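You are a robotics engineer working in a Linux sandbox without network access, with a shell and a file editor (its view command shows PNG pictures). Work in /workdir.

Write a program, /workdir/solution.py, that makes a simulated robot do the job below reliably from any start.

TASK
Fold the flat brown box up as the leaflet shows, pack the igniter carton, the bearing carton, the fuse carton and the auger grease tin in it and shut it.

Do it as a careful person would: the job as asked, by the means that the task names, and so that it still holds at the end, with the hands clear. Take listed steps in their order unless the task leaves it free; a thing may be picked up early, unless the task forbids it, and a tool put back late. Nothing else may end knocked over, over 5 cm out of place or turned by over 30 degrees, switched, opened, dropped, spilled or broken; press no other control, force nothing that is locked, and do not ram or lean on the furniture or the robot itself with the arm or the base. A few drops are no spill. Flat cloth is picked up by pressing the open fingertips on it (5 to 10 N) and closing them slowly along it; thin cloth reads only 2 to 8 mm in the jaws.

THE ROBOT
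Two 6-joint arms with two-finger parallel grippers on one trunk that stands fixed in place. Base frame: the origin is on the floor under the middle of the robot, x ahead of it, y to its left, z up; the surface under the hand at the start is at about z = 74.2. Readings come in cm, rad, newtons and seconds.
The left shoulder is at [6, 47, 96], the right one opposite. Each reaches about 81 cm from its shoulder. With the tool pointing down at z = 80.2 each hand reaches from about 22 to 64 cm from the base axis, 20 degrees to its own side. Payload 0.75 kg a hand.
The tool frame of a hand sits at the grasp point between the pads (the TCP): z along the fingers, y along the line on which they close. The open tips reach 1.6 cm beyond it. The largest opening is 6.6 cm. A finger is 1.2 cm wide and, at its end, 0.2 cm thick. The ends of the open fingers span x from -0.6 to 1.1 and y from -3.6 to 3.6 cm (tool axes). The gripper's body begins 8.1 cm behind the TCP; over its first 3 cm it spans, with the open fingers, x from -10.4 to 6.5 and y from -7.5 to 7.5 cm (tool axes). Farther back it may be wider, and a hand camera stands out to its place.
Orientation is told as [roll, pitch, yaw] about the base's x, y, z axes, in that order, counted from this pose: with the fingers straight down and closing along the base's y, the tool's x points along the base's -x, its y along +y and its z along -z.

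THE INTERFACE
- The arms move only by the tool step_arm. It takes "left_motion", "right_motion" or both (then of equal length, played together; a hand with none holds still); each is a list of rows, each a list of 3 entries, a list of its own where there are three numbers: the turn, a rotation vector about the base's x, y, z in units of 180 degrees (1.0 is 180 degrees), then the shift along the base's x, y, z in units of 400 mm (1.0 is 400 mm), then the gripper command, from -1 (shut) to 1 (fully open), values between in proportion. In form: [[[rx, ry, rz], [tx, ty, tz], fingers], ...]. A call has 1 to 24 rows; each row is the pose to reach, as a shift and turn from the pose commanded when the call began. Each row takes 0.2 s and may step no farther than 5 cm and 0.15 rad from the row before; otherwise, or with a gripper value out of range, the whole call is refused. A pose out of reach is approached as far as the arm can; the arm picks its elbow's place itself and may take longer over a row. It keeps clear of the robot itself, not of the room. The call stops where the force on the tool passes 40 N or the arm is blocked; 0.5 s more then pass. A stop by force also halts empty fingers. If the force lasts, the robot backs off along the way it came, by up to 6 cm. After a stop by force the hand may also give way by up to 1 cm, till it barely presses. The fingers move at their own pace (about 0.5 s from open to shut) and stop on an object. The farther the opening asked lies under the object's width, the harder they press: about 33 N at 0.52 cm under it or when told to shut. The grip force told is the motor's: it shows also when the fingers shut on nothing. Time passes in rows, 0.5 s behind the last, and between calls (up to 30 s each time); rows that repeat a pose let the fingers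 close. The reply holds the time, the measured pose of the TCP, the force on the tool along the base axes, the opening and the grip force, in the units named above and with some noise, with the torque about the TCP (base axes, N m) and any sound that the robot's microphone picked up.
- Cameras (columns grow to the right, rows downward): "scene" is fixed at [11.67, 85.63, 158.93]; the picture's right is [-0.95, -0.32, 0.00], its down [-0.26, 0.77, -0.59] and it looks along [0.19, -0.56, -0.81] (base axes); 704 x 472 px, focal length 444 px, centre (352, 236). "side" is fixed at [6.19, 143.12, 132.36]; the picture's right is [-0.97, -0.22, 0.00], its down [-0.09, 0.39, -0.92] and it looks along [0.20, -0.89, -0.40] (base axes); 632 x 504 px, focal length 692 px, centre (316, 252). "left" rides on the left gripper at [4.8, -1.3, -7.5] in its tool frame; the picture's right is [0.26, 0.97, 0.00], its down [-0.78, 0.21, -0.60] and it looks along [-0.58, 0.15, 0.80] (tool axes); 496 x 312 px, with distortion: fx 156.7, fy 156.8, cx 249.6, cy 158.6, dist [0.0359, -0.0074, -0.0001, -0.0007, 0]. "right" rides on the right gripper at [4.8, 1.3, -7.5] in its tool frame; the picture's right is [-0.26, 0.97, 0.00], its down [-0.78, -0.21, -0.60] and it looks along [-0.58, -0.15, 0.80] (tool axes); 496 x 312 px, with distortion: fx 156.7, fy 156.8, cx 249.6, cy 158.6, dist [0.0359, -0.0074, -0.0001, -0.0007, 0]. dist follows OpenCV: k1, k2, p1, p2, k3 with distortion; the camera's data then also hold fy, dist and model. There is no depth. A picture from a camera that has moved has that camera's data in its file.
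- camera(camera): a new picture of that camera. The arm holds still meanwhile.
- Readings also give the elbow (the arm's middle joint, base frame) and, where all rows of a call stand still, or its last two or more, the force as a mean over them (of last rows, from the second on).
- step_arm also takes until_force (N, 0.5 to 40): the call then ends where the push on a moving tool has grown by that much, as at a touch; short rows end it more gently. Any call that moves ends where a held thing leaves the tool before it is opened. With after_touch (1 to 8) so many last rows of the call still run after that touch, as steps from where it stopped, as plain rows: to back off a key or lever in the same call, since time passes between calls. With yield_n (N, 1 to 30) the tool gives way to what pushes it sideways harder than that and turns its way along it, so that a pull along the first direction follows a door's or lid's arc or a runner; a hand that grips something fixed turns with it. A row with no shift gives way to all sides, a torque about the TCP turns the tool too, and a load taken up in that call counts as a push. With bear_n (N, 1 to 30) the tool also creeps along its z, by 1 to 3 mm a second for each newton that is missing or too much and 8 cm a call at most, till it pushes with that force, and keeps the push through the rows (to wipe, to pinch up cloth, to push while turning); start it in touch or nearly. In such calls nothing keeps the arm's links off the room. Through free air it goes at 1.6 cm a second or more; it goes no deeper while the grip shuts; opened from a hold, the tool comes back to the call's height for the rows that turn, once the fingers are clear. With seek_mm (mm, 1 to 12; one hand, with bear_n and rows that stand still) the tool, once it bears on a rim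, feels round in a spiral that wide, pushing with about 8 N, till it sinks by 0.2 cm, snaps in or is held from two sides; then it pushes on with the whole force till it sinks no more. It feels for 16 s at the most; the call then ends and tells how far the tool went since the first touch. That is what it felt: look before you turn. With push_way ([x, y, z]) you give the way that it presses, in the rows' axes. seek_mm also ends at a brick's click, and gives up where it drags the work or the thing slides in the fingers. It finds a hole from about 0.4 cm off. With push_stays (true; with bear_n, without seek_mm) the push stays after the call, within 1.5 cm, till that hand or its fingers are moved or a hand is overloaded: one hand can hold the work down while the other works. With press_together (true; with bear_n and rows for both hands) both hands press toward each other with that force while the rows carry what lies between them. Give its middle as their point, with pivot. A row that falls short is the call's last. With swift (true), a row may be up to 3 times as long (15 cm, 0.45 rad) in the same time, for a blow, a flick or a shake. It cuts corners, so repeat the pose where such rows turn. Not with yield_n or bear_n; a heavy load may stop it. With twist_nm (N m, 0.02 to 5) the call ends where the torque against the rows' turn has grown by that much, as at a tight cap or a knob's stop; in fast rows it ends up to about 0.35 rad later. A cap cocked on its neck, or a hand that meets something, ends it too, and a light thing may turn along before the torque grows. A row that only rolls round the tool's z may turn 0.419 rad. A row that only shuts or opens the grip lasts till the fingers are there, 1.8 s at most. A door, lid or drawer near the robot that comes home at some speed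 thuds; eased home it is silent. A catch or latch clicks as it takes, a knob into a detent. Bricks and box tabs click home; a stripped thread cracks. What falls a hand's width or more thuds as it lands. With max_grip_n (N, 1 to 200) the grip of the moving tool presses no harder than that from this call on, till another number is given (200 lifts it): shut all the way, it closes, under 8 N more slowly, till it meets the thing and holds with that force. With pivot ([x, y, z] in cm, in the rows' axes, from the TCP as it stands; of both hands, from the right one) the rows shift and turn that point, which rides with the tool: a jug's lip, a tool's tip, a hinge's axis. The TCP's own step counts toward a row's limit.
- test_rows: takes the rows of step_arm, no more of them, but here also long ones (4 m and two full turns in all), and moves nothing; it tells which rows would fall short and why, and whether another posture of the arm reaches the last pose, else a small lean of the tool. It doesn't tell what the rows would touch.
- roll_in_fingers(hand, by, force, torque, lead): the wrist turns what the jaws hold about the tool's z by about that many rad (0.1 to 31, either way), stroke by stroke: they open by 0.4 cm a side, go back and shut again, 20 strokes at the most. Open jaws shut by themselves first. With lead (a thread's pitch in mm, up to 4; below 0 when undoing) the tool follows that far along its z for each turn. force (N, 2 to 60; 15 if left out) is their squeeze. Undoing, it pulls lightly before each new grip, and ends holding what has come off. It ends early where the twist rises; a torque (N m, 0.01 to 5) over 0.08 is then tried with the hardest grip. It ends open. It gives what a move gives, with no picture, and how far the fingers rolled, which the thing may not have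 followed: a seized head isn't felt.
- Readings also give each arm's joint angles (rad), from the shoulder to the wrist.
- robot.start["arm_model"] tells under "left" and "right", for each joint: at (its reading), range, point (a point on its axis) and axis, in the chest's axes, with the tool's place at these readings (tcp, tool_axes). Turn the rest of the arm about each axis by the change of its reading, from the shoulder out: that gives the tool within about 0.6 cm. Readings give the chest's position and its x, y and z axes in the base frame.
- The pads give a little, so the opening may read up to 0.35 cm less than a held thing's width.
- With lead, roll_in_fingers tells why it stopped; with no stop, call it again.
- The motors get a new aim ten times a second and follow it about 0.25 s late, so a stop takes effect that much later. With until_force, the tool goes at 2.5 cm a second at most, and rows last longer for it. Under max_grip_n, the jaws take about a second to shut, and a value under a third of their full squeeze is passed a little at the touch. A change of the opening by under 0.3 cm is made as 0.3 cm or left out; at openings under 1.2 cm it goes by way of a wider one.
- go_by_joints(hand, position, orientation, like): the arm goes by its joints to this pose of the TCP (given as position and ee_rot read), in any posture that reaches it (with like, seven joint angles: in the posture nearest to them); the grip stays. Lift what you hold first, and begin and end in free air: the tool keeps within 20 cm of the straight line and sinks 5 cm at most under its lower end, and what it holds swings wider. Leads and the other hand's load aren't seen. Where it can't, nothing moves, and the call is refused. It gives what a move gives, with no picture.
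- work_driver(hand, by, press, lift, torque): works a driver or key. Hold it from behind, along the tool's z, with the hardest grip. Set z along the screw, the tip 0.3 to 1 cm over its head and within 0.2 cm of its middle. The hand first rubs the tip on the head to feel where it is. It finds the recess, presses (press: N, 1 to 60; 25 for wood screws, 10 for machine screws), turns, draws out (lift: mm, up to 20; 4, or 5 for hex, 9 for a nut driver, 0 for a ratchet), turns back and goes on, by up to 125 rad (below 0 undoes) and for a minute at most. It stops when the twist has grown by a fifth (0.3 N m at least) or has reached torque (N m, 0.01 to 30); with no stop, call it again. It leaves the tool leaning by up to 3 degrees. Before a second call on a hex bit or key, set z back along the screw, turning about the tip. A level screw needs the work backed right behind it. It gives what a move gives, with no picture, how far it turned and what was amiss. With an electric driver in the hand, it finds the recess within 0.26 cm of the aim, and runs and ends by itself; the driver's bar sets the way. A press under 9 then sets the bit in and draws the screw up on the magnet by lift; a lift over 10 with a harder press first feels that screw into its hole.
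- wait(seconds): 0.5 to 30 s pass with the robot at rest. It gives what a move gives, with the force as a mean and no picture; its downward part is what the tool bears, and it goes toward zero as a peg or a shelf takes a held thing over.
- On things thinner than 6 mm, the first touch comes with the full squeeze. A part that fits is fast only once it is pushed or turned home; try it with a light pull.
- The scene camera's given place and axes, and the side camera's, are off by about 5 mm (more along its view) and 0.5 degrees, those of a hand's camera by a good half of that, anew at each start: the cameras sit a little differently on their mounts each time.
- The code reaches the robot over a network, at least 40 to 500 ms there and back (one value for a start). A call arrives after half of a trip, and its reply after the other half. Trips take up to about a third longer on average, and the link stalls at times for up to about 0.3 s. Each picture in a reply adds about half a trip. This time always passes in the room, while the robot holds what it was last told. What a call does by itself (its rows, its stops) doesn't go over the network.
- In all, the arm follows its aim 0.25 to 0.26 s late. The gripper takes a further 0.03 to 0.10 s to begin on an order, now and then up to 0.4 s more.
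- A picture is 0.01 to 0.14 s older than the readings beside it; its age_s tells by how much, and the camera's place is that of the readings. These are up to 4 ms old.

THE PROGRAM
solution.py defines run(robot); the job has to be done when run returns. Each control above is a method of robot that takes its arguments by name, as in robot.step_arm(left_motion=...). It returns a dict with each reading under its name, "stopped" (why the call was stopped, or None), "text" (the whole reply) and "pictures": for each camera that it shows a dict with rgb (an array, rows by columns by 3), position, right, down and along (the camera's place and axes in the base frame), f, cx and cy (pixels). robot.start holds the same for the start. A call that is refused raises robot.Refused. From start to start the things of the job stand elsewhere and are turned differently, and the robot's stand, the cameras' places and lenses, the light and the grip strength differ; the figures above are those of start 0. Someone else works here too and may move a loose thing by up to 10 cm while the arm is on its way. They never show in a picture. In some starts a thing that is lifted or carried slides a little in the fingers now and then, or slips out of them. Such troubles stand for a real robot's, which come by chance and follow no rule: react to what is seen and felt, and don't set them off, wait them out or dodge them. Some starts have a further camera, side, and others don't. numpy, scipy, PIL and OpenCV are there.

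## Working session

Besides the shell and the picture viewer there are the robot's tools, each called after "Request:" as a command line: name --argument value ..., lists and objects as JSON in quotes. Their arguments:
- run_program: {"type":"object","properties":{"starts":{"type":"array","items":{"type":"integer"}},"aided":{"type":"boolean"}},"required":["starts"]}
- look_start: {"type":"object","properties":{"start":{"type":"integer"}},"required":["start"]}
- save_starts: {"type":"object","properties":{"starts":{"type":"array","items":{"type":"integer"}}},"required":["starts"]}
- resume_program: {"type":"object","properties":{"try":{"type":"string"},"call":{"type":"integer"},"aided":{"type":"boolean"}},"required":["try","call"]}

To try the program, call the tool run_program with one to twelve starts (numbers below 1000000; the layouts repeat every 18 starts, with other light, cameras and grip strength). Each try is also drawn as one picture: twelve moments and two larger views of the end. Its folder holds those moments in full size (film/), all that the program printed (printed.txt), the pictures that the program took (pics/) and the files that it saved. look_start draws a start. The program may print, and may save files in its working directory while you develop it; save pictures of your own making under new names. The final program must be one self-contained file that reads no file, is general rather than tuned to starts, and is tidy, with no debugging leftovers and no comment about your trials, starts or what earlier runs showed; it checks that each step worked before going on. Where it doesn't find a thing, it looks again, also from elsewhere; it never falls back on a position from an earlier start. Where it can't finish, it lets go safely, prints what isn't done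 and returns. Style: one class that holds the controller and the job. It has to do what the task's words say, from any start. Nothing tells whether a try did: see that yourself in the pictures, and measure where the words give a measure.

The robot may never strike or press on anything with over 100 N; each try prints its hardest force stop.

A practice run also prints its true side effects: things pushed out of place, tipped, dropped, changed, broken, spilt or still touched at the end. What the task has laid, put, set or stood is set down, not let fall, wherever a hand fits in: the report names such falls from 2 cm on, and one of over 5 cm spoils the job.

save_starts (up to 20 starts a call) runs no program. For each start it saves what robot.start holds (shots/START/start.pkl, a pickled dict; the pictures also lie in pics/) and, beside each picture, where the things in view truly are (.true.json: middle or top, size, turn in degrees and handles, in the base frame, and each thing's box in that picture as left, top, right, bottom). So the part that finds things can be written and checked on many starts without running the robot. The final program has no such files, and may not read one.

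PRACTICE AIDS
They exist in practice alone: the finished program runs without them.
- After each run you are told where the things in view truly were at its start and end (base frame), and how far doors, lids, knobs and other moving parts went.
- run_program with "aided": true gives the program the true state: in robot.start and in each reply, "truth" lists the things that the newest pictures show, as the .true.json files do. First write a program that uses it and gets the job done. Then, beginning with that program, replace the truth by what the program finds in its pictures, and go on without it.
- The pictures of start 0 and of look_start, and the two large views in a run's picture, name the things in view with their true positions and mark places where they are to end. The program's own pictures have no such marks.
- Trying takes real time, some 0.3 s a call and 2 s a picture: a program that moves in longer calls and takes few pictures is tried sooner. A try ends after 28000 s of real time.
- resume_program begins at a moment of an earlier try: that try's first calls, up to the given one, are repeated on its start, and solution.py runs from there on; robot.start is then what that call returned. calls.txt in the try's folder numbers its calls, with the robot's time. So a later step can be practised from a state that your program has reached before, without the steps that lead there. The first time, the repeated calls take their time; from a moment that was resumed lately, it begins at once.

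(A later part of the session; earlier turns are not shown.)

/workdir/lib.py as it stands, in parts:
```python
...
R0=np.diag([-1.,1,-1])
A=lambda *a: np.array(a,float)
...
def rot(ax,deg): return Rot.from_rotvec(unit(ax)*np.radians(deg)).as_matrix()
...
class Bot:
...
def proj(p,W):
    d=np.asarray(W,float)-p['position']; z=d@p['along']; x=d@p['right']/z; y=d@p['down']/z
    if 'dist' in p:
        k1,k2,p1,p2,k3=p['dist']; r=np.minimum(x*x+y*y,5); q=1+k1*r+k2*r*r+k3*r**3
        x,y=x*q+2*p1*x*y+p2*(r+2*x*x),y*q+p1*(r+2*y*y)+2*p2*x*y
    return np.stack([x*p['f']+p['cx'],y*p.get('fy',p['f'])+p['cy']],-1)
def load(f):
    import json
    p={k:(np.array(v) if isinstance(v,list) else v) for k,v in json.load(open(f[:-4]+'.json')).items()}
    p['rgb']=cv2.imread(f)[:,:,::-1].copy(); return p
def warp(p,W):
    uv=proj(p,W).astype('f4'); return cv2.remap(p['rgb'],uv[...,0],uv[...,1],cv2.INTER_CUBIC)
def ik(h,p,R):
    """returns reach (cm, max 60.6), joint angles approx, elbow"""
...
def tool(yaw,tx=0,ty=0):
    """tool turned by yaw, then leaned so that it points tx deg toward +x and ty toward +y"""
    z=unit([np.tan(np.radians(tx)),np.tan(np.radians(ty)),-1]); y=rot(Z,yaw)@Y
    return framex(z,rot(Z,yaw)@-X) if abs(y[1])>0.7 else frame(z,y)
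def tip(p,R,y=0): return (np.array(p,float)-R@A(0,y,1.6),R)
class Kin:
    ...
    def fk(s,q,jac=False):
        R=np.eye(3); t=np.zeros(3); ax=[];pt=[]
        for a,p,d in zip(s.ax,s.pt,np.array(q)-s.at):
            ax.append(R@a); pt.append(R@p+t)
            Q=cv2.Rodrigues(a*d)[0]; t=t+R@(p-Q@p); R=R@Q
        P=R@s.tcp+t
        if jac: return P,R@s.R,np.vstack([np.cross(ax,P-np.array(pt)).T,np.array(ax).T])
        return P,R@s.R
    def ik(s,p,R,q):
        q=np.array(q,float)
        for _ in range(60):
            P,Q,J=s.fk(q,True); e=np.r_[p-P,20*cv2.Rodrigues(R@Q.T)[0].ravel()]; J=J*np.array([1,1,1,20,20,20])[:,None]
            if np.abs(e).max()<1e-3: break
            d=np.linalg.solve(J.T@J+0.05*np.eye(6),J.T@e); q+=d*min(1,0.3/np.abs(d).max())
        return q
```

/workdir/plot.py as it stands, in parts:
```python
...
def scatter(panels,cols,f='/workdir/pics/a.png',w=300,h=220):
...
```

```bash
cd /workdir; cat > sysid.py <<'E'
from lib import *; from plot import scatter
from scipy.optimize import least_squares
st,data=pickle.load(open('runs/005_start4/data.pkl','rb'))
def grav(K,q):
    # torque about each joint from rough link masses
    R=np.eye(3); t=np.zeros(3); ax=[];pt=[]
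    for a,p,d in zip(K.ax,K.pt,np.array(q)-K.at):
        ax.append(R@a); pt.append(R@p+t); Q=cv2.Rodrigues(a*d)[0]; t=t+R@(p-Q@p); R=R@Q
    P=R@K.tcp+t; T=R@K.R
    ms=[(1,0.8,pt[1]*.3+pt[2]*.7),(2,0.8,pt[2]*.45+pt[4]*.55),(4,0.35,pt[4]+5*T[:,2]),(5,0.6,P-9.5*T[:,2]-1.8*T[:,0])]
    return np.array([sum(m*9.81*ax[j]@np.cross((c-pt[j])/100,-Z) for k,m,c in ms if k>=j) for j in range(6)])
pan=[]
for h in('left','right'):
    K=Kin(st['arm_model'][h]); D=[d for d in data if d[0]==h]
    q=np.array([np.array(d[2][h+'_joint angles'])[K.k] for d in D]); G=np.array([grav(K,a) for a in q])
    qc=np.array([K.ik(*d[1],a) for a,d in zip(q,D)]); Ji=np.array([np.linalg.inv(K.fk(a,True)[2]) for a in q])
    dq=np.degrees(np.diff(q,axis=0,prepend=q[:1])); ok=np.abs(dq)>0.8; sg=np.sign(dq)
    def E(x): return np.degrees(qc-q+np.array([J@np.r_[x[:3],d[1][1]@x[3:6]] for J,d in zip(Ji,D)]))
    def res(x):
        c=x[6:].reshape(4,6); return np.r_[((E(x)-(c[0]*sg+c[1]*G+c[2]*sg*np.abs(G)+c[3]))*ok).ravel(),0.01*x[6:24],x[24:]*0.3]
    x=least_squares(res,np.zeros(30),loss='soft_l1',f_scale=0.15).x
    print(h,x[:3],np.degrees(x[3:6]),np.degrees(st[h+'_ee_rot'])); print(x[6:].reshape(4,6)); print('G range',G.min(0),G.max(0)); r=res(x)[:len(q)*6].reshape(-1,6); print('rms',np.sqrt((r**2).sum(0)/ok.sum(0)))
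    e=E(x)
    for j in range(6): pan.append((f'{h} j{j+1} e vs G',[((G[m,j] if j else q[m,0]),e[m,j]) for m in(ok[:,j]&(sg[:,j]>0),ok[:,j]&(sg[:,j]<0))]))
scatter(pan,6,w=260)
E
python3 sysid.py
```

```text
left [0.02 0.04 1.18] [ 1.17 -0.86  0.53] [0.57 0.57 0.  ]
[[ 0.17  0.46  0.52  0.22  0.27  0.17]
 [ 0.   -0.14 -0.09 -0.46  0.51 -0.77]
 [-0.    0.09  0.01 -0.47 -0.41 -1.65]
 [-0.03 -0.27 -0.09  0.05 -0.07 -0.52]]
G range [ 0.    5.78  3.36 -0.26 -0.03 -0.01] [ 0.   10.7   4.24  0.24  0.44  0.07]
rms [0.1  0.52 0.3  0.32 0.24 0.36]
right [-0.14 -0.15  0.92] [-0.5  -0.78  0.07] [-0.23  0.46  0.11]
[[ 0.13  0.18 -0.15  0.13  0.38  0.17]
 [-0.   -0.16 -0.03 -0.43  0.12  0.65]
 [-0.    0.12  0.15  0.19 -0.56  1.52]
 [ 0.09 -0.72  0.09 -0.04  0.27  0.11]]
G range [ 0.    7.98  3.68 -0.22 -0.04 -0.03] [ 0.   10.52  4.38  0.33  0.54  0.05]
rms [0.12 0.24 0.39 0.2  0.27 0.23]
```

View /workdir/pics/a.png

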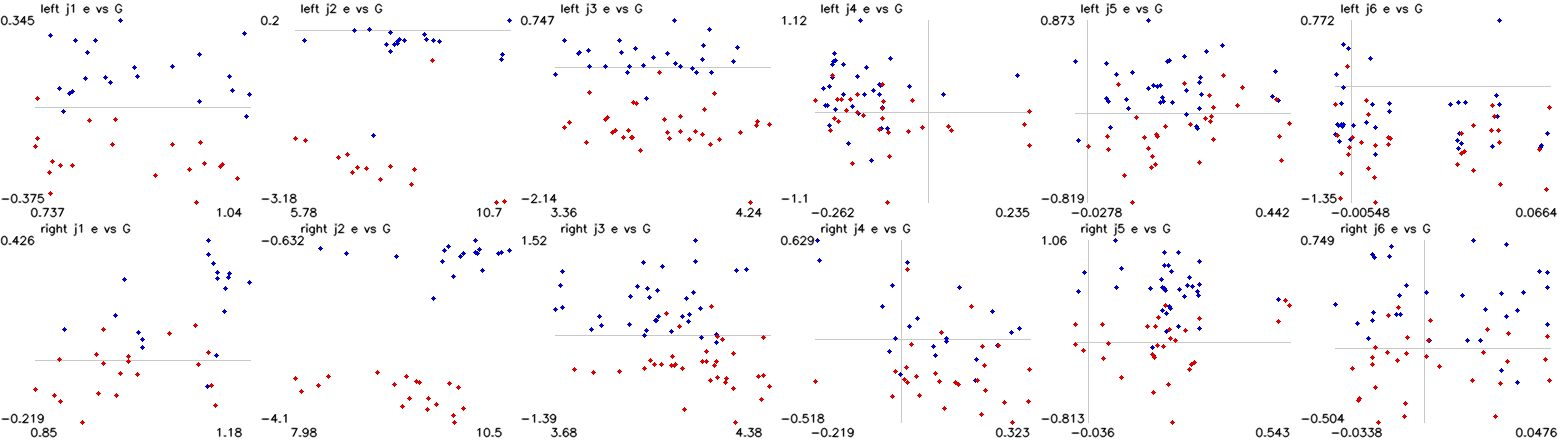

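```bash
cd /workdir; cat > vis0.py <<'E'
from lib import *
from scipy.optimize import least_squares
from scipy.ndimage import map_coordinates
HALF=[(0,-19.3),(3.8,-19.3),(4.1,-19.6),(7.0,-19.6),(7.3,-19.3),(9.5,-19.3),(9.8,-14.75),None,(10.45,-14.7),(13.9,-14.7),(14.93,-13.0),(14.93,-8.8),(15.08,-8.8),(15.08,8.8),(14.93,8.8),(14.93,13),(13.9,14.4),(10.45,14.4),None,(11.0,15.2),(12.5,16.9),(13.8,19.3),(13.8,29.1),(9.9,30.6),None,(9.1,31.4),(8.1,35.4),(0,35.4)]
def samples(half=HALF,step=0.5):
    P=[];N=[]
    for a,b in zip(half[:-1],half[1:]):
        if a is None or b is None: continue
        a=A(*a);b=A(*b); L=np.linalg.norm(b-a)
        if L<0.8: continue
        t=(b-a)/L
        for s in np.linspace(0.25,L-0.25,int(L/step)+1):
            for m in(1,-1): P.append([m*(a+t*s)[0],(a+t*s)[1],0.3]); N.append([m*t[1],-t[0],0])
    return np.array(P),np.array(N)
def moved(p,x):
    Q=cv2.Rodrigues(np.array(x[3:6],float))[0]; o=dict(p); o['position']=p['position']+x[:3]
    for k in('right','down','along'): o[k]=Q@p[k]
    return o
def fit(p,P,N,prior=(1.5,0.06),x=None,ranges=(22,14,8,4,3)):
    im=cv2.GaussianBlur(p['rgb'].astype('f4'),(0,0),0.7); sc=im[...,0]-im[...,2]*0.5; tan=(im[...,0]-im[...,2])/(im.sum(2)+30); dark=im.max(2)
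    H,Wd=sc.shape; x=np.zeros(6) if x is None else x
    for r in ranges:
        c=moved(p,x); uv=proj(c,P); T=np.cross(Z,N); tg=proj(c,P+0.1*T)-uv; tg/=np.linalg.norm(tg,axis=1)[:,None]; n=np.c_[tg[:,1],-tg[:,0]]; n*=np.sign(((proj(c,P+0.1*N)-uv)*n).sum(1))[:,None]
        s=np.arange(-r-4,r+4.1,0.5); pts=uv[:,None]+s[None,:,None]*n[:,None]
        g=lambda I: map_coordinates(I,[pts[...,1]-.5,pts[...,0]-.5],order=1,cval=np.nan)
        a,t,dk=g(sc),g(tan),g(dark)
        gr=a[:,7:-9]-a[:,9:-7]; good=(t[:,4:-12]>0.07)&(t[:,16:]<0.0)&(dk[:,16:]>35)&(dk[:,4:-12]>60)
        gr=np.where(good&np.isfinite(gr),gr,0); i=gr.argmax(1); k=np.arange(len(i)); ok=(gr[k,i]>8)&((P-c['position'])@c['along']>2)&(i>0)&(i<gr.shape[1]-1)
        i=np.clip(i,1,gr.shape[1]-2); l,m,rr=gr[k,i-1],gr[k,i],gr[k,i+1]; off=np.where((l>0)&(rr>0),0.25*(l-rr)/(l-2*m+rr-1e-6),0)
        tgt=uv+(s[8:-8][i]+off)[:,None]*n
        f=lambda x: np.r_[((proj(moved(p,x),P[ok])-tgt[ok])*n[ok]).sum(1),x[:3]/prior[0],x[3:]/prior[1]]
        o=least_squares(f,x,loss='cauchy',f_scale=max(0.5,r/5)); x=o.x
    e=o.fun[:-6]
    return x,ok.sum(),np.median(np.abs(e)),np.sqrt(np.diag(np.linalg.inv(o.jac.T@o.jac)))*0.5
if __name__=='__main__':
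    st,data=pickle.load(open('runs/005_start4/data.pkl','rb'))
    c=A(36.32,9.42,74.2); B=rot(Z,3.45); P,N=samples(); P=c+P@B.T; N=N@B.T
    out=[]; S=24; u,v=np.meshgrid(np.arange(-17,17,1/S),np.arange(37,-21,-1/S)); Wp=c+np.stack([u,v,0*u+0.3],-1)@B.T; acc=np.zeros(u.shape+(3,)); wt=np.zeros(u.shape)+1e-12
    for h,cmd,r,p in data:
        if p is None: continue
        x,n,e,sd=fit(p,P,N); R=Rot.from_euler('xyz',r[h+'_ee_rot']).as_matrix()@R0; t=np.array(r[h+'_position'])+1.6*R[:,2]
        Q=cv2.Rodrigues(x[3:])[0]; dt=p['position']+x[:3]+Q@(t-p['position'])-t
        if len(out)%3==0: print(h[0],n,round(e,2),'tip',dt,'rot',np.degrees(x[3:]).round(1),'sd',sd[:3].max().round(2),np.degrees(sd[3:].max()).round(1),'q',np.degrees(r[h+'_joint angles']).round(0)[[0,1,3,4,5,6]])
        out.append((h,r,p,x,n,e,sd))
        if e<0.5 and n>60:
            m=moved(p,x); m['cx']-=.5; m['cy']-=.5; im=warp(m,Wp).astype(float); d=Wp-m['position']; w=(d@m['along']>1)*(cv2.erode(im.max(2),np.ones((15,15)))>25)*(15/np.linalg.norm(d,axis=2))**8
            acc+=im*w[...,None]; wt+=w
    pickle.dump(out,open('fits.pkl','wb'))
    im=(acc/wt[...,None]).astype('u1')
    for a,b in zip(HALF[:-1],HALF[1:]):
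        if a and b: cv2.line(im,(int((a[0]+17)*S),int((37-a[1])*S)),(int((b[0]+17)*S),int((37-b[1])*S)),(255,0,0))
    cv2.imwrite('pics/a.png',np.rot90(im)[:,:,::-1])
E
python3 vis0.py
```

```text
l 130 0.1 tip [-0.05 -0.18  0.43] rot [-2.1  1.3 -3. ] sd 0.09 0.1 q [58. 23. 92.  4. 67. 84.]
l 76 0.12 tip [-0.64 -0.09  1.02] rot [-0.9 -2.  -1.7] sd 0.29 0.6 q [47. 54. 48. 20. 72.  7.]
l 94 0.09 tip [ 0.49 -0.05  0.82] rot [-2.2 -1.6 -1.5] sd 0.08 0.1 q [ 48.  21. 107.  40.  46.  42.]
l 92 0.09 tip [-0.77  0.14  1.04] rot [-0.3 -1.1 -1.6] sd 0.44 0.7 q [ 43.  22.  97.  17.  52. -54.]
l 90 0.12 tip [-0.01  0.61  0.46] rot [-0.3 -2.  -1.2] sd 0.21 0.4 q [ 55.  27. 101.  31.  28. -54.]
l 129 0.14 tip [-0.76 -0.54  0.09] rot [ 1.1 -0.  -2.2] sd 0.28 0.3 q [ 53.  27.  87. -17.  52.  47.]
l 131 0.19 tip [0.37 0.46 0.84] rot [-1.2 -2.3 -1.9] sd 0.12 0.2 q [ 44.  19. 105.  33.  34.  64.]
l 102 0.08 tip [-0.21  0.4   0.43] rot [-0.2 -1.4 -1.8] sd 0.17 0.3 q [ 59.  23.  98.  15.  33. -19.]
l 78 0.06 tip [0.48 0.34 0.88] rot [-0.7 -1.5 -1.6] sd 0.2 0.4 q [57. 33. 90. 45. 36.  2.]
l 95 0.06 tip [-0.16 -0.17  0.57] rot [-2.2  0.4 -3. ] sd 0.16 0.3 q [44. 34. 74.  9. 71. 36.]
l 59 0.1 tip [0.79 0.55 0.62] rot [-1.5 -2.1 -1.5] sd 0.1 0.2 q [ 49.  10. 117.  36.  32. 119.]
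l 115 0.1 tip [0.63 0.48 0.81] rot [-0.4 -2.1 -1.4] sd 0.11 0.2 q [ 50.  27. 100.  39.  25.  68.]
r 90 0.09 tip [ 0.03  0.37 -0.46] rot [-2.2 -2.2  0.7] sd 0.13 0.2 q [52. 45. 67. -4. 50. 58.]
r 78 0.06 tip [ 0.85  0.49 -0.35] rot [-1.9 -2.4  0.4] sd 0.63 1.1 q [ 64.  39.  75. -14.  54.  52.]
r 146 0.11 tip [ 0.12  0.46 -0.38] rot [-2.7 -2.9 -0.4] sd 0.1 0.1 q [ 55.  46.  51.  -2.  68. -14.]
r 89 0.09 tip [-0.33  0.27 -0.49] rot [-0.9 -3.2  0.5] sd 0.13 0.2 q [ 65.  44.  62.  -7.  54. 142.]
r 107 0.1 tip [ 0.28  0.16 -0.54] rot [-1.3 -4.2  0.8] sd 0.25 0.4 q [ 63.  41.  69. -13.  63.  31.]
r 108 0.08 tip [-0.12  0.25 -0.04] rot [-0.9 -4.   0.6] sd 0.19 0.3 q [ 61.  44.  61. -19.  67. 101.]
r 101 0.14 tip [-0.22  0.26 -0.77] rot [-2.2 -1.8  0.5] sd 0.09 0.2 q [57. 39. 75. 12. 49. 92.]
r 161 0.12 tip [ 0.19  0.4  -0.3 ] rot [-2.8 -3.  -0.1] sd 0.12 0.2 q [54. 40. 63. -3. 69. -9.]
r 44 0.11 tip [-0.06 -0.24 -0.69] rot [-1.4 -0.7  0.6] sd 0.3 0.8 q [ 51.  30.  86.  26.  61. 123.]
r 129 0.09 tip [-0.28  0.91 -0.53] rot [-1.6 -2.1  1.3] sd 0.16 0.2 q [ 64.  41.  74.  -8.  29. -12.]
r 181 0.1 tip [ 0.26  0.62 -0.3 ] rot [-1.6 -3.1  1.1] sd 0.09 0.2 q [ 66.  30.  90. -13.  49.   1.]
r 77 0.11 tip [-0.78  0.42  0.  ] rot [-0.3 -4.2  1. ] sd 0.29 0.5 q [ 58.  43.  62. -16.  53. 126.]
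```

View /workdir/pics/a.png

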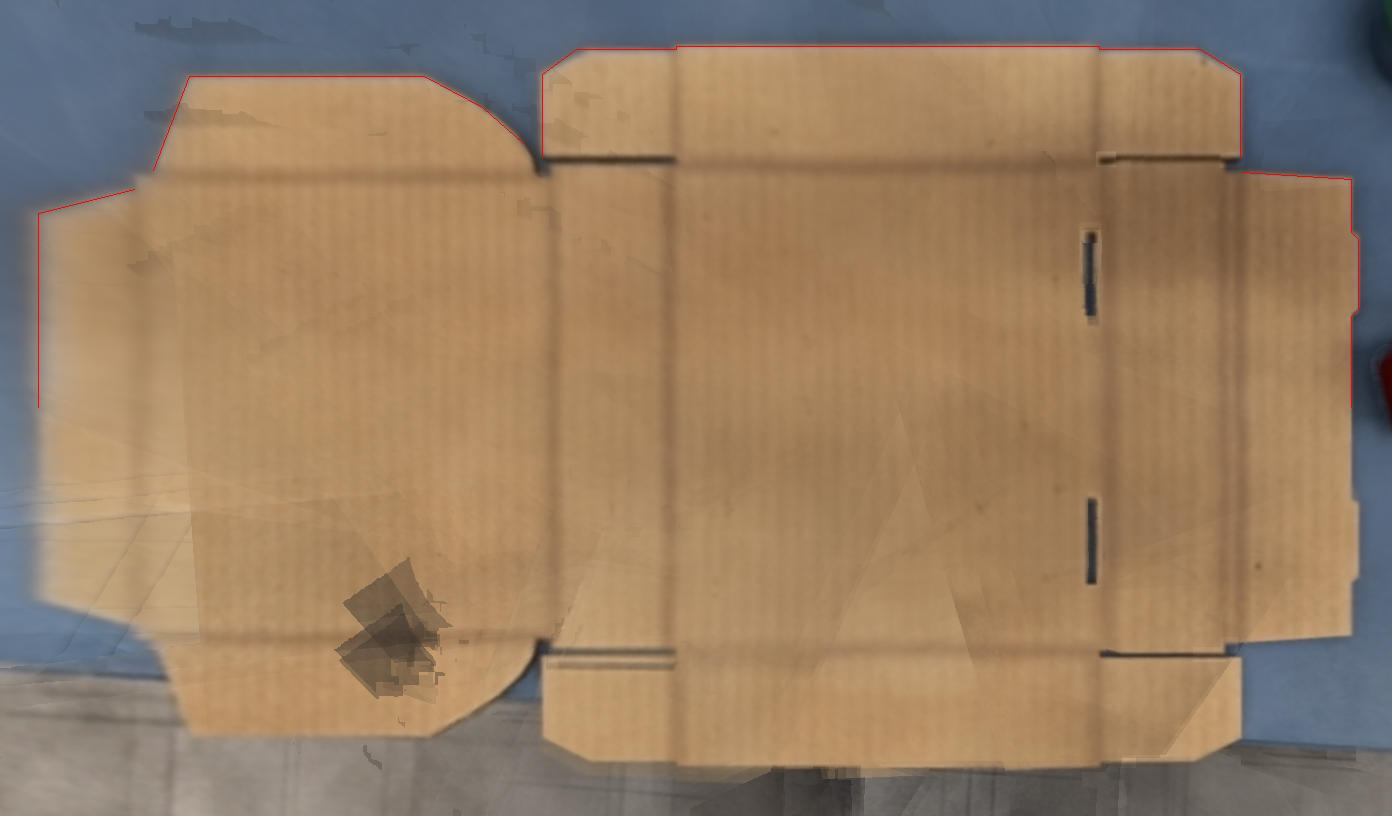

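```bash
cd /workdir; cat > cal0.py <<'E'
from vis0 import *
exec(open('sysid.py').read().split('pan=[]')[0].split("'rb'))")[1])
st,data=pickle.load(open('runs/005_start4/data.pkl','rb')); F=pickle.load(open('fits.pkl','rb'))
for h in('left','right'):
    K=Kin(st['arm_model'][h]); alld=[d for d in data if d[0]==h]
    qa=np.array([np.array(d[2][h+'_joint angles'])[K.k] for d in alld]); S=[];s=np.zeros(6)
    for i in range(len(qa)):
        s=np.clip(s+(qa[i]-qa[i-1])/0.004,-1,1) if i else s
        S.append(s)
    S=[s for s,d in zip(S,alld) if d[3] is not None]
    D=[f+(s,) for f,s in zip([f for f in F if f[0]==h],S) if f[4]>40 and f[5]<0.3]
    q=np.array([np.array(d[1][h+'_joint angles'])[K.k] for d in D]); G=np.array([grav(K,a) for a in q])
    def res(x,use,full=False):
        o=[]
        for d,a,g in zip(D,q,G):
            p=d[2]; C=np.column_stack([p['right'],p['down'],p['along']]); P,R=K.fk(a); mp=R.T@(p['position']-P); mR=R.T@C
            P2,R2=K.fk(a+np.radians(x[:6]+x[12:18]*g*('g' in use)+x[18:24]*d[7]*('b' in use)+x[27:33]*np.tanh(g/0.03)*('s' in use)))
            cp=P2+R2@(mp+x[6:9])+x[24:27]*('o' in use); cR=R2@cv2.Rodrigues(np.radians(x[9:12]))[0]@mR
            m=moved(p,d[3]); Cm=np.column_stack([m['right'],m['down'],m['along']])
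            e=np.r_[cp-m['position'],cv2.Rodrigues(cR@Cm.T)[0].ravel()]
            o.append(np.r_[e[:3],np.degrees(e[3:])] if full else e/(d[6]+[.05,.05,.05,.002,.002,.002]))
        return np.array(o) if full else np.r_[np.ravel(o),x/np.r_[[4]*6,[.4]*3,[1]*3,[1,.3,.5,3,3,3],[1]*6,[1]*3,[1]*6]]
    for use in('','o','og','ogb','ogbs'):
        x=least_squares(res,np.zeros(33),args=(use,),loss='soft_l1').x; r=res(x,use,True)
        print(h,use,len(D),'med',np.median(np.abs(r),0)*1.48,'\n   off',x[:6],'mount',x[6:12],'\n   g',x[12:18],'back',x[18:24],'base',x[24:27],'sg',x[27:])
E
python3 cal0.py
```

```text
left  36 med [0.11 0.14 0.11 0.35 0.2  0.22] 
   off [-0.71 -1.05  1.49  1.74 -1.4  -4.18] mount [ 0.09 -0.43 -0.32 -0.15  0.47  0.31] 
   g [0. 0. 0. 0. 0. 0.] back [0. 0. 0. 0. 0. 0.] base [0. 0. 0.] sg [0. 0. 0. 0. 0. 0.]
left o 36 med [0.1  0.15 0.09 0.22 0.19 0.21] 
   off [-1.26 -0.71  0.93  1.8  -1.01 -4.62] mount [ 0.06 -0.47 -0.41 -0.14  0.44  0.36] 
   g [ 0. -0.  0.  0.  0.  0.] back [ 0. -0. -0.  0.  0.  0.] base [-0.49 -0.13 -0.09] sg [0. 0. 0. 0. 0. 0.]
left og 36 med [0.1  0.16 0.09 0.23 0.19 0.22] 
   off [-1.19 -0.74  0.37  1.77 -1.08 -4.55] mount [ 0.05 -0.46 -0.41 -0.16  0.45  0.36] 
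   g [-0.   -0.01  0.18 -0.28  0.02 -0.57] back [ 0.  0.  0.  0. -0. -0.] base [-0.43 -0.13 -0.1 ] sg [0. 0. 0. 0. 0. 0.]
left ogb 36 med [0.1  0.16 0.09 0.25 0.19 0.16] 
   off [-1.21 -0.72  0.39  1.76 -1.1  -4.55] mount [ 0.06 -0.46 -0.41 -0.16  0.45  0.36] 
   g [-0.   -0.01  0.17 -0.44  0.07 -0.56] back [-0.   -0.02 -0.02 -0.04 -0.01 -0.08] base [-0.44 -0.14 -0.09] sg [0. 0. 0. 0. 0. 0.]
left ogbs 36 med [0.1  0.16 0.09 0.26 0.17 0.17] 
   off [-1.18 -0.7   0.4   1.75 -1.09 -4.52] mount [ 0.06 -0.45 -0.41 -0.16  0.45  0.36] 
   g [-0.   -0.01  0.17 -0.52  0.21 -0.45] back [-0.   -0.02 -0.02 -0.04 -0.   -0.08] base [-0.41 -0.13 -0.09] sg [-0.   -0.04  0.03  0.01 -0.05 -0.01]
right  36 med [0.26 0.25 0.21 0.23 0.55 0.35] 
   off [ 1.81  0.86 -0.55 -4.82 -0.06  2.84] mount [-0.23 -0.15  0.   -0.1   0.51  0.24] 
   g [0. 0. 0. 0. 0. 0.] back [0. 0. 0. 0. 0. 0.] base [0. 0. 0.] sg [0. 0. 0. 0. 0. 0.]
right o 36 med [0.27 0.24 0.19 0.23 0.55 0.34] 
   off [ 1.64  0.18  0.12 -4.77 -0.06  2.65] mount [-0.22 -0.16 -0.07 -0.11  0.51  0.23] 
   g [-0.  0. -0. -0.  0.  0.] back [ 0.  0.  0. -0.  0.  0.] base [-0.02  0.3  -0.37] sg [0. 0. 0. 0. 0. 0.]
right og 36 med [0.24 0.24 0.19 0.26 0.28 0.31] 
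   off [ 1.72  0.22  0.22 -4.47  0.02  2.61] mount [-0.22 -0.18 -0.13  0.02  0.53  0.24] 
   g [ 0.    0.   -0.12 -2.24  0.97  0.69] back [-0.  0.  0. -0. -0. -0.] base [ 0.03  0.19 -0.58] sg [0. 0. 0. 0. 0. 0.]
right ogb 36 med [0.25 0.24 0.2  0.3  0.28 0.29] 
   off [ 1.71  0.1  -0.13 -4.45 -0.03  2.59] mount [-0.22 -0.19 -0.14  0.04  0.5   0.24] 
   g [ 0.    0.01 -0.05 -2.23  1.28  0.79] back [-0.    0.01  0.07 -0.01  0.08 -0.01] base [ 0.02  0.2  -0.61] sg [0. 0. 0. 0. 0. 0.]
right ogbs 36 med [0.24 0.24 0.2  0.29 0.27 0.31] 
   off [ 1.76  0.09 -0.12 -4.45 -0.09  2.62] mount [-0.22 -0.19 -0.14  0.05  0.5   0.24] 
   g [-0.    0.01 -0.06 -2.29  1.19 -0.39] back [-0.    0.01  0.07 -0.02  0.07 -0.03] base [ 0.05  0.17 -0.65] sg [-0.    0.01 -0.01 -0.    0.15  0.11]
```

```bash
cd /workdir; cat > ctl.py <<'E'
from lib import *
rv=lambda R: cv2.Rodrigues(R)[0].ravel()
ex=lambda v: cv2.Rodrigues(np.array(v,float))[0]
class Arm:
    def __init__(s,h,st):
        s.h=h; s.K=Kin(st['arm_model'][h]); s.off=np.zeros(6); s.shift=np.zeros(3); s.read(st)
        p,R=s.K.fk(s.q); s.cmd=(p+[0,0,1.0],R); s.goal=s.q.copy(); s.slack=np.zeros(6); s.bias=np.zeros(6); s.g=1 if st[h+'_grip_width']>3 else -1
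        s.P=np.diag(np.r_[[.5]*3,[.02]*3,np.radians([.15,.5,.4,.2,.2,.2])]**2)
    def read(s,r):
        s.q=np.array(r[s.h+'_joint angles'])[s.K.k]; s.F=np.array(r[s.h+'_ft_force']); s.w=r[s.h+'_grip_width']
    def true(s,q=None):
        p,R=s.K.fk((s.q if q is None else q)+s.off); return p+s.shift,R
    def solve(s,p,R,q): return s.K.ik(np.array(p)-s.shift,R,q+s.off)-s.off
    def lag(s,q,slack):
        p,R=s.K.fk(q); sh=s.K.pt[1]; r=lambda x: np.hypot(*(x-sh)[:2])
        G=0.09*30.6*np.sin(q[1]+0.197)+0.043*r(p-20*R[:,2])+0.093*r(p-11*R[:,2])
        return s.bias+np.radians(A(0,-0.15*G,-0.3,0,0.1,0)+slack*A(.15,0.13*G,.48,.18,.22,.17))
    def plan(s,way,step,turn):
        p0,Ra=s.true(s.goal); q=s.goal; out=[]
        for p,R in way:
            w=rv(R@Ra.T); d=np.array(p)-p0; n=int(max(np.linalg.norm(d)/step,np.linalg.norm(w)/turn))+1
            for k in range(1,n+1):
                q=s.solve(p0+d*k/n,ex(w*k/n)@Ra,q); out.append(q)
            p0,Ra=np.array(p,float),R
        return out
    def aims(s,qs):
        out=[]
        for q in qs:
            s.slack=np.clip(s.slack+(q-s.goal)/0.002,-1,1); s.goal=q
            out.append(s.K.fk(q+s.lag(q,s.slack)))
        return out
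    def learn(s,moved):
        qc=s.K.ik(*s.cmd,s.q); p,R,J=s.K.fk(qc,True); J[3:]=R.T@J[3:]
        H=np.hstack([-np.linalg.inv(J),np.eye(6)]); e=qc-s.q-s.lag(s.q,s.slack)
        sd=np.radians(A(.1,.25,.25,.2,.2,.2))*np.where(moved,1,A(2,6,3,2,2,2))
        s.P+=np.diag(np.r_[[.02]*3,[.0005]*3,np.radians([.05,.15,.15,.1,.1,.1])]**2)
        Kg=s.P@H.T@np.linalg.inv(H@s.P@H.T+np.diag(sd**2)); x=Kg@e; s.P=(np.eye(12)-Kg@H)@s.P
        s.cmd=(s.cmd[0]+x[:3],s.cmd[1]@ex(x[3:6])); s.bias=s.bias+x[6:]
class Bot2:
    def __init__(s,robot,cal=None):
        s.r=robot; s.last=robot.start; s.arm={h:Arm(h,robot.start) for h in('left','right')}; s.out=open('log.txt','w'); s.n=0
        for h,(o,sh) in (cal or {}).items(): s.arm[h].off=np.radians(o); s.arm[h].shift=A(*sh)
    def p(s,*a): print(*a,file=s.out,flush=True)
    def go(s,left=None,right=None,gl=None,gr=None,step=2.5,turn=0.1,hold=1,free=False,**kw):
        qs={h:s.arm[h].plan(w if isinstance(w,list) else [w],step,turn) for h,w in(('left',left),('right',right)) if w is not None}
        for h,g in(('left',gl),('right',gr)):
            if g is not None: s.arm[h].g=g; qs.setdefault(h,[s.arm[h].goal])
        n=max(len(w) for w in qs.values()); q0={h:s.arm[h].q for h in qs}
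        aims={h:s.arm[h].aims(w+[w[-1]]*(n+hold-len(w))) for h,w in qs.items()}
        rows={h:[] for h in qs}; prev={h:s.arm[h].cmd for h in qs}
        for i in range(n+hold):
            m=max(int(max(np.linalg.norm(aims[h][i][0]-prev[h][0])/4.9,np.linalg.norm(rv(aims[h][i][1]@prev[h][1].T))/0.147))+1 for h in qs)
            for h in qs:
                (p0,Ra),(p,R)=prev[h],aims[h][i]
                rows[h]+=[(p0+(p-p0)*k/m,ex(rv(R@Ra.T)*k/m)@Ra) for k in range(1,m+1)]; prev[h]=(p,R)
        for i in range(0,len(rows[h]),24):
            args={h+'_motion':[[(rv(R@s.arm[h].cmd[1].T)/np.pi).tolist(),((p-s.arm[h].cmd[0])/40).tolist(),float(s.arm[h].g)] for p,R in w[i:i+24]] for h,w in rows.items()}
            s.last=s.r.step_arm(**args,**kw); s.n+=1
            for a in s.arm.values(): a.read(s.last)
            for h,w in rows.items(): s.arm[h].cmd=w[i:i+24][-1]
            extra=[l for l in s.last['text'].split('\n') if not l.startswith(('left_','right_','chest','clock','left joints','right joints'))]
            if extra: s.p('   >>',extra)
            if s.last['stopped']:
                s.p('   STOP',s.last['stopped'])
                for h in rows: a=s.arm[h]; a.cmd=a.K.fk(a.q); a.goal=a.q; a.P[:6,:6]+=np.diag([1]*3+[.001]*3)
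                return s.last
        for h in qs:
            if free is True or free==h:
                a=s.arm[h]; a.err=a.true()[0]-a.true(a.goal)[0]; a.learn((np.abs(a.slack)>0.99)&((a.q-q0[h])*a.slack>0.004)); a.goal=a.q
        return s.last
    def show(s,h,tag='',y=0):
        a=s.arm[h]; p,R=a.true(); c,Rc=a.true(a.goal); t=p+R@A(0,y,1.6)
        if hasattr(s,'B'): t=s.B.T@(t-s.c)
        s.p(f"#{s.n} {tag} {h[0]} tip={t} err={p-c if np.any(a.goal!=a.q) else getattr(a,'err',0)} rerr={np.degrees(np.linalg.norm(rv(R@Rc.T))):.1f} F={a.F.round(0)} w={a.w}",s.angles())
    def cam(s,c):
        r=s.r.camera(camera=c); s.lastcam=r; s.n+=1
        return r['pictures'][c]
    truth=Bot.truth
    def angles(s,r=None):
        t=s.truth(r)
        o=' '.join(f"{''.join(w[0] for w in n.split()).upper()}={v['now']:.0f}" for n,v in sorted(t.items()) if 'now' in v and abs(v['now'])>0.5)
        if 'box' in t: o+=f" box={t['box']['centre']},{t['box']['yaw']},{t['box']['tilt']}"
        return o
    def W(s,u,v,z): return s.c+s.B@A(u,v,z)
CAL4={'left':([-1.26,-0.71,0.93,1.8,-1.01,-4.62],[-0.49,-0.13,-0.09]),'right':([1.64,0.18,0.12,-4.77,-0.06,2.65],[-0.02,0.3,-0.37])}
E
cat > solution.py <<'E'
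import sys; sys.path.insert(0,'/workdir')
from ctl import *
def run(robot):
    b=Bot2(robot,CAL4); b.c=A(36.32,9.42,74.2); b.B=B=rot(Z,3.45); W=b.W
    v=-4
    Rr=B@tool(90,0,15); Rl=B@tool(-90,-20,-35)
    for z in (6,3,1.5):
        b.go(right=tip(W(-6,v,z),Rr),left=tip(W(16.5,v,z),Rl),gl=-1,gr=-1,free=True); b.show('right'); b.show('left')
    for z in(0.8,0.3,-0.2,-0.7):
        b.go(right=tip(W(-6,v,z),Rr),left=tip(W(16.5,v,max(z,-0.2)),Rl)); b.show('right',z); b.show('left',z)
    for u in(15.5,15,14.5):
        b.go(left=tip(W(u,v,-0.1),Rl),step=0.5); b.show('left',u)
    b.cam('left')
    arc=lambda a,r: tip(W(10.15+r*np.cos(np.radians(a)),v,0.15+r*np.sin(np.radians(a))),Rl)
    for a,r in((10,4.3),(20,4.3),(30,4.3),(45,4),(60,4)):
        b.go(left=arc(a,r),step=0.4); b.show('left',a)
    b.cam('left')
    for top in(90,110,130,150):
        b.go(left=[arc(a,4) for a in range(60,top+1,10)],step=0.7); b.show('left',top)
        b.go(left=[arc(a,4) for a in range(top,29,-10)],step=0.7); b.show('left','back')
        b.last=robot.wait(seconds=10); b.show('left','wait')
    b.cam('left')
E
```

```text
(no output)
```

Request:
run_program --starts '[4]' --aided true

```text
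start 4: the program ran to its end; ended at 92 s after 30 calls; force stops 0; side effects: spares box is still touched; picture: runs/006_start4/film.png
truly, at the start (base frame, cm): flat brown box middle [36.3, 9.4, 74.3], turned 3.0 degrees; igniter carton middle [39.6, -16.9, 75.3], turned -72.0 degrees; flat brown box inside top [36.3, 9.5, 74.5], turned 3.0 degrees; bearing carton middle [51.0, -24.7, 75.2], turned 140.0 degrees; fuse carton middle [36.7, -28.7, 75.2], turned -78.0 degrees; auger grease tin middle [53.1, -12.3, 75.3], turned -42.0 degrees; flat brown box front wall middle [37.0, -2.2, 74.3], turned to -0.0 degrees (shut 90.0, open 0.0); flat brown box left side middle [23.7, 8.6, 74.3], turned to 0.0 degrees (shut 90.0, open 0.0); flat brown box wall top middle [37.2, -5.0, 74.3], turned to -0.0 degrees (shut 90.0, open 0.0); flat brown box left front ear middle [24.5, -3.1, 74.3], turned to -0.0 degrees (shut 90.0, open 0.0); flat brown box back wall middle [35.7, 21.0, 74.3], turned to -0.0 degrees (shut 90.0, open 0.0); flat brown box right side middle [48.9, 10.1, 74.3], turned to 0.0 degrees (shut 90.0, open 0.0); flat brown box inner wall middle [37.4, -7.8, 74.3], turned to 0.0 degrees (shut 90.0, open 0.0); flat brown box right front ear middle [49.6, -1.6, 74.3], turned to -0.0 degrees (shut 90.0, open 0.0); flat brown box left back ear middle [23.1, 20.2, 74.3], turned to 0.0 degrees (shut 90.0, open 0.0); flat brown box right back ear middle [48.2, 21.7, 74.3], turned to 0.0 degrees (shut 90.0, open 0.0)
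truly, at the end (base frame, cm): flat brown box middle [36.5, 9.8, 74.3], turned 3.0 degrees; igniter carton middle [39.6, -16.9, 75.3], turned -72.0 degrees; flat brown box inside top [36.5, 10.0, 74.5], turned 3.0 degrees; bearing carton middle [51.0, -24.7, 75.2], turned 140.0 degrees; fuse carton middle [36.7, -28.7, 75.2], turned -78.0 degrees; auger grease tin middle [53.1, -12.3, 75.3], turned -42.0 degrees; flat brown box right side middle [49.1, 10.6, 74.4], turned to 0.0 degrees (shut 90.0, open 0.0); flat brown box left side middle [23.9, 9.1, 74.4], turned to 0.0 degrees (shut 90.0, open 0.0); flat brown box front wall middle [37.2, -1.8, 74.4], turned to 0.0 degrees (shut 90.0, open 0.0); flat brown box left front ear middle [24.6, -2.6, 74.4], turned to -0.0 degrees (shut 90.0, open 0.0); flat brown box right front ear middle [49.8, -1.2, 74.4], turned to 0.0 degrees (shut 90.0, open 0.0); flat brown box wall top middle [37.3, -4.6, 74.4], turned to -0.0 degrees (shut 90.0, open 0.0); flat brown box inner wall middle [37.5, -7.3, 74.4], turned to -0.0 degrees (shut 90.0, open 0.0); flat brown box right back ear middle [48.4, 22.1, 74.4], turned to 0.0 degrees (shut 90.0, open 0.0); flat brown box back wall middle [35.8, 21.4, 74.3], turned to 0.0 degrees (shut 90.0, open 0.0); flat brown box left back ear middle [23.3, 20.7, 74.4], turned to 0.0 degrees (shut 90.0, open 0.0)
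truly, parts that move: flat brown box front wall turns from 90 (shut) to 0 (open) degrees: -0 at the start, -0 to -0 on the way, 0 at the end; flat brown box left side turns from 90 (shut) to 0 (open) degrees: 0 at the start, 0 to 0 on the way, 0 at the end; flat brown box wall top turns from 90 (shut) to 0 (open) degrees: -0 at the start, -0 to -0 on the way, -0 at the end; flat brown box left front ear turns from 90 (shut) to 0 (open) degrees: -0 at the start, -0 to -0 on the way, -0 at the end; flat brown box back wall turns from 90 (shut) to 0 (open) degrees: -0 at the start, -0 to -0 on the way, 0 at the end; flat brown box right side turns from 90 (shut) to 0 (open) degrees: 0 at the start, 0 to 0 on the way, 0 at the end; flat brown box inner wall turns from 90 (shut) to 0 (open) degrees: 0 at the start, 0 to 0 on the way, -0 at the end; flat brown box right front ear turns from 90 (shut) to 0 (open) degrees: -0 at the start, -0 to -0 on the way, 0 at the end
```

```bash
cd /workdir; cat $(ls -d runs/* | tail -1)/log.txt
```

```text
#1  r tip=[-6.19 -4.11  5.49] err=[-0.16 -0.13 -0.51] rerr=0.0 F=[-4. -6.  2.] w=0.0  box=[36.3, 9.4, 74.3],3.0,0
#1  l tip=[16.25 -3.58  5.76] err=[-0.24  0.41 -0.25] rerr=0.0 F=[-10.   4.   1.] w=0.0  box=[36.3, 9.4, 74.3],3.0,0
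   >> ['left hand out of reach, approached as far as the arm can: row 1 (row 1: joint 2 at its end (1 is at the shoulder); short by 1.6 cm and 0.017 rad)']
#2  r tip=[-5.87 -3.95  3.1 ] err=[0.13 0.05 0.1 ] rerr=0.0 F=[-2. -4.  1.] w=0.0  box=[36.3, 9.4, 74.3],3.0,0
#2  l tip=[16.25 -3.6   5.78] err=[-0.25  0.4   2.76] rerr=0.0 F=[-9.  5.  1.] w=0.0  box=[36.3, 9.4, 74.3],3.0,0
#3  r tip=[-6.04 -4.08  1.15] err=[-0.03 -0.07 -0.35] rerr=0.0 F=[-1. -1.  1.] w=0.0  box=[36.3, 9.4, 74.3],3.0,0
#3  l tip=[16.82 -3.82  4.77] err=[0.29 0.23 3.26] rerr=0.0 F=[0. 0. 2.] w=0.0  box=[36.3, 9.4, 74.3],3.0,0
   >> ['left hand out of reach, approached as far as the arm can: row 1 (row 1: joint 2 at its end (1 is at the shoulder); short by 1.0 cm and 0.017 rad)']
#4 0.8 r tip=[-5.99 -4.03  0.79] err=[ 0.02 -0.03 -0.  ] rerr=0.2 F=[2. 1. 2.] w=0.0  box=[36.3, 9.4, 74.3],3.0,0
#4 0.8 l tip=[16.78 -3.76  4.33] err=[0.24 0.28 3.52] rerr=1.3 F=[ 4. -2.  2.] w=0.0  box=[36.3, 9.4, 74.3],3.0,0
#5 0.3 r tip=[-6.   -4.04  0.35] err=[ 0.01 -0.04  0.05] rerr=0.2 F=[ 0. -1.  4.] w=0.0  box=[36.3, 9.4, 74.3],3.0,0
#5 0.3 l tip=[16.57 -3.68  3.51] err=[0.03 0.35 3.19] rerr=1.2 F=[ 5. -2.  1.] w=0.0  box=[36.3, 9.4, 74.3],3.0,0
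#6 -0.2 r tip=[-5.93 -3.91  0.28] err=[0.07 0.09 0.48] rerr=0.3 F=[-1. -3.  8.] w=0.0  box=[36.4, 9.5, 74.3],3.0,0
#6 -0.2 l tip=[16.5  -3.62  3.09] err=[-0.04  0.41  3.27] rerr=1.2 F=[ 3. -2.  0.] w=0.0  box=[36.4, 9.5, 74.3],3.0,0
#7 -0.7 r tip=[-5.89 -3.75  0.32] err=[0.09 0.24 1.02] rerr=0.7 F=[-3. -7. 13.] w=0.0  box=[36.4, 9.6, 74.3],3.0,0
#7 -0.7 l tip=[16.5  -3.62  3.09] err=[-0.04  0.41  3.27] rerr=1.2 F=[ 4. -2. -1.] w=0.0  box=[36.4, 9.6, 74.3],3.0,0
#8 15.5 l tip=[15.8  -3.51  3.47] err=[0.26 0.53 3.55] rerr=1.3 F=[10. -6. -3.] w=0.0  box=[36.4, 9.6, 74.3],3.0,0
#9 15 l tip=[15.27 -3.68  3.46] err=[0.25 0.36 3.54] rerr=1.3 F=[10. -6. -3.] w=0.0  box=[36.4, 9.7, 74.3],3.0,0
#10 14.5 l tip=[14.76 -3.69  3.48] err=[0.24 0.35 3.56] rerr=1.3 F=[10. -5. -3.] w=0.0  box=[36.4, 9.7, 74.3],3.0,0
#12 10 l tip=[14.33 -3.68  4.42] err=[-0.08  0.34  3.5 ] rerr=1.1 F=[ 9. -5. -2.] w=0.0  box=[36.4, 9.7, 74.3],3.0,0
#13 20 l tip=[14.38 -3.73  5.31] err=[0.16 0.31 3.67] rerr=1.4 F=[ 8. -4. -3.] w=0.0  box=[36.5, 9.7, 74.3],3.0,0
#14 30 l tip=[13.98 -3.62  5.77] err=[0.08 0.41 3.45] rerr=1.2 F=[ 9. -5. -3.] w=0.0  box=[36.5, 9.7, 74.3],3.0,0
#15 45 l tip=[13.05 -3.69  6.68] err=[0.05 0.34 3.69] rerr=1.2 F=[10. -5. -2.] w=0.0  box=[36.5, 9.7, 74.3],3.0,0
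#16 60 l tip=[12.3  -3.61  7.23] err=[0.12 0.42 3.6 ] rerr=1.2 F=[ 9. -5. -2.] w=0.0  box=[36.5, 9.7, 74.3],3.0,0
#18 90 l tip=[10.29 -3.64  7.71] err=[0.12 0.39 3.54] rerr=1.3 F=[ 7. -4. -1.] w=0.0  box=[36.5, 9.7, 74.3],3.0,0
#19 back l tip=[13.51 -3.77  5.65] err=[-0.12  0.24  3.48] rerr=1.2 F=[-7.  4. -0.] w=0.0  box=[36.5, 9.7, 74.3],3.0,0
#19 wait l tip=[13.51 -3.77  5.65] err=[-0.12  0.24  3.48] rerr=1.2 F=[-7.  4. -0.] w=0.0  box=[36.5, 9.8, 74.3],3.0,0
#20 110 l tip=[ 9.03 -3.49  7.6 ] err=[0.2  0.55 3.67] rerr=1.3 F=[ 7. -4. -3.] w=0.0  box=[36.5, 9.8, 74.3],3.0,0
#21 back l tip=[13.57 -3.54  5.67] err=[-0.07  0.48  3.5 ] rerr=1.2 F=[-8.  3.  1.] w=0.0  box=[36.5, 9.8, 74.3],3.0,0
#21 wait l tip=[13.57 -3.54  5.67] err=[-0.07  0.48  3.5 ] rerr=1.2 F=[-8.  3.  1.] w=0.0  box=[36.5, 9.8, 74.3],3.0,0
#22 130 l tip=[ 7.69 -3.86  6.87] err=[0.09 0.17 3.64] rerr=1.2 F=[ 7. -4. -2.] w=0.0  box=[36.5, 9.8, 74.3],3.0,0
#23 back l tip=[13.51 -3.71  5.77] err=[-0.12  0.31  3.6 ] rerr=1.3 F=[-9.  3.  1.] w=0.0  box=[36.5, 9.8, 74.3],3.0,0
#23 wait l tip=[13.51 -3.71  5.77] err=[-0.12  0.31  3.6 ] rerr=1.3 F=[-9.  3.  1.] w=0.0  box=[36.5, 9.8, 74.3],3.0,0
#24 150 l tip=[ 6.6  -3.69  5.34] err=[-0.1   0.33  3.17] rerr=1.0 F=[ 5. -3. -1.] w=0.0  box=[36.5, 9.8, 74.3],3.0,0
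#25 back l tip=[13.54 -3.69  5.58] err=[-0.09  0.33  3.41] rerr=1.1 F=[-8.  5.  2.] w=0.0  box=[36.5, 9.8, 74.3],3.0,0
#25 wait l tip=[13.54 -3.69  5.58] err=[-0.09  0.33  3.41] rerr=1.1 F=[-8.  5.  2.] w=0.0  box=[36.5, 9.8, 74.3],3.0,0
```

```bash
cd /workdir; python3 - <<'E'
import re
s=open('ctl.py').read()
s=s.replace("""            p0,Ra=np.array(p,float),R
        return out
    def aims""","""            p0,Ra=np.array(p,float),R
        Q=np.array(out); bad=((Q<s.K.range[:,0]+0.02)|(Q>s.K.range[:,1]-0.02)).any(1)|(np.abs(Q[:,4])<0.1)|(Q[:,2]<0.4)
        if bad.any(): s.log('   !! joints',s.h,np.degrees(Q[bad][-1]).round(0))
        return out
    def aims""")
s=s.replace("""        for h,(o,sh) in (cal""","""        for a in s.arm.values(): a.log=s.p
        for h,(o,sh) in (cal""")
s=s.replace("if free is True or free==h:","if (free is True or free==h) and 'reach' not in s.last['text']:")
s=s.replace(""" rerr={np.degrees(np.linalg.norm(rv(R@Rc.T))):.1f}""","")
s=s.replace("""err={p-c if np.any(a.goal!=a.q) else getattr(a,'err',0)}""","""e={np.round(p-c if np.any(a.goal!=a.q) else getattr(a,'err',0),1)}""")
s=s.replace("""if 'box' in t: o+=f" box={t['box']['centre']},{t['box']['yaw']},{t['box']['tilt']}\"""","""bx=f" box={t['box']['centre']},{t['box']['yaw']},{t['box']['tilt']}" if 'box' in t else ''
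        if bx!=getattr(s,'bx',0): o+=bx; s.bx=bx""")
open('ctl.py','w').write(s)
E
cat > t.py <<'E'
from ctl import *
st=pickle.load(open('shots/4/start.pkl','rb')); a=Arm('left',st); B=rot(Z,3.45); c=A(36.32,9.42,74.2)
for tx,ty,v in((-20,-35,-4),(-20,-45,0),(-10,-35,0),(0,-35,0),(-20,-35,2),(-20,-35,5)):
    print(tx,ty,v,np.degrees(a.solve(*tip(c+B@A(16.5,v,0),B@tool(-90,tx,ty)),a.q)).round(0))
a=Arm('right',st)
for tx,ty,v in((0,15,-4),(0,25,0),(0,30,3)):
    print(tx,ty,v,np.degrees(a.solve(*tip(c+B@A(-6,v,0),B@tool(90,tx,ty)),a.q)).round(0))
E
python3 t.py
```

```text
-20 -35 -4 [ 28.  75.  29.  39.  77. -73.]
-20 -45 0 [ 23.  64.  56.  52.  66. -95.]
-10 -35 0 [ 26.  59.  61.  42.  57. -85.]
0 -35 0 [ 28.  53.  72.  45.  44. -89.]
-20 -35 2 [ 23.  64.  51.  41.  71. -85.]
-20 -35 5 [ 20.  61.  58.  41.  70. -89.]
0 15 -4 [ 62.  51.  70.  11.  47. -38.]
0 25 0 [ 62.  53.  68.  20.  39. -45.]
0 30 3 [ 63.  56.  64.  25.  37. -48.]
```

```bash
cd /workdir; sed -i 's/v=-4/v=1/; s/tool(90,0,15)/tool(90,0,28)/; s/tool(-90,-20,-35)/tool(-90,-15,-35)/; s/for z in(0.8,0.3,-0.2,-0.7)/for z in(0.8,-0.3)/; s/max(z,-0.2)/max(z,-0.1)/' solution.py
```

```text
(no output)
```

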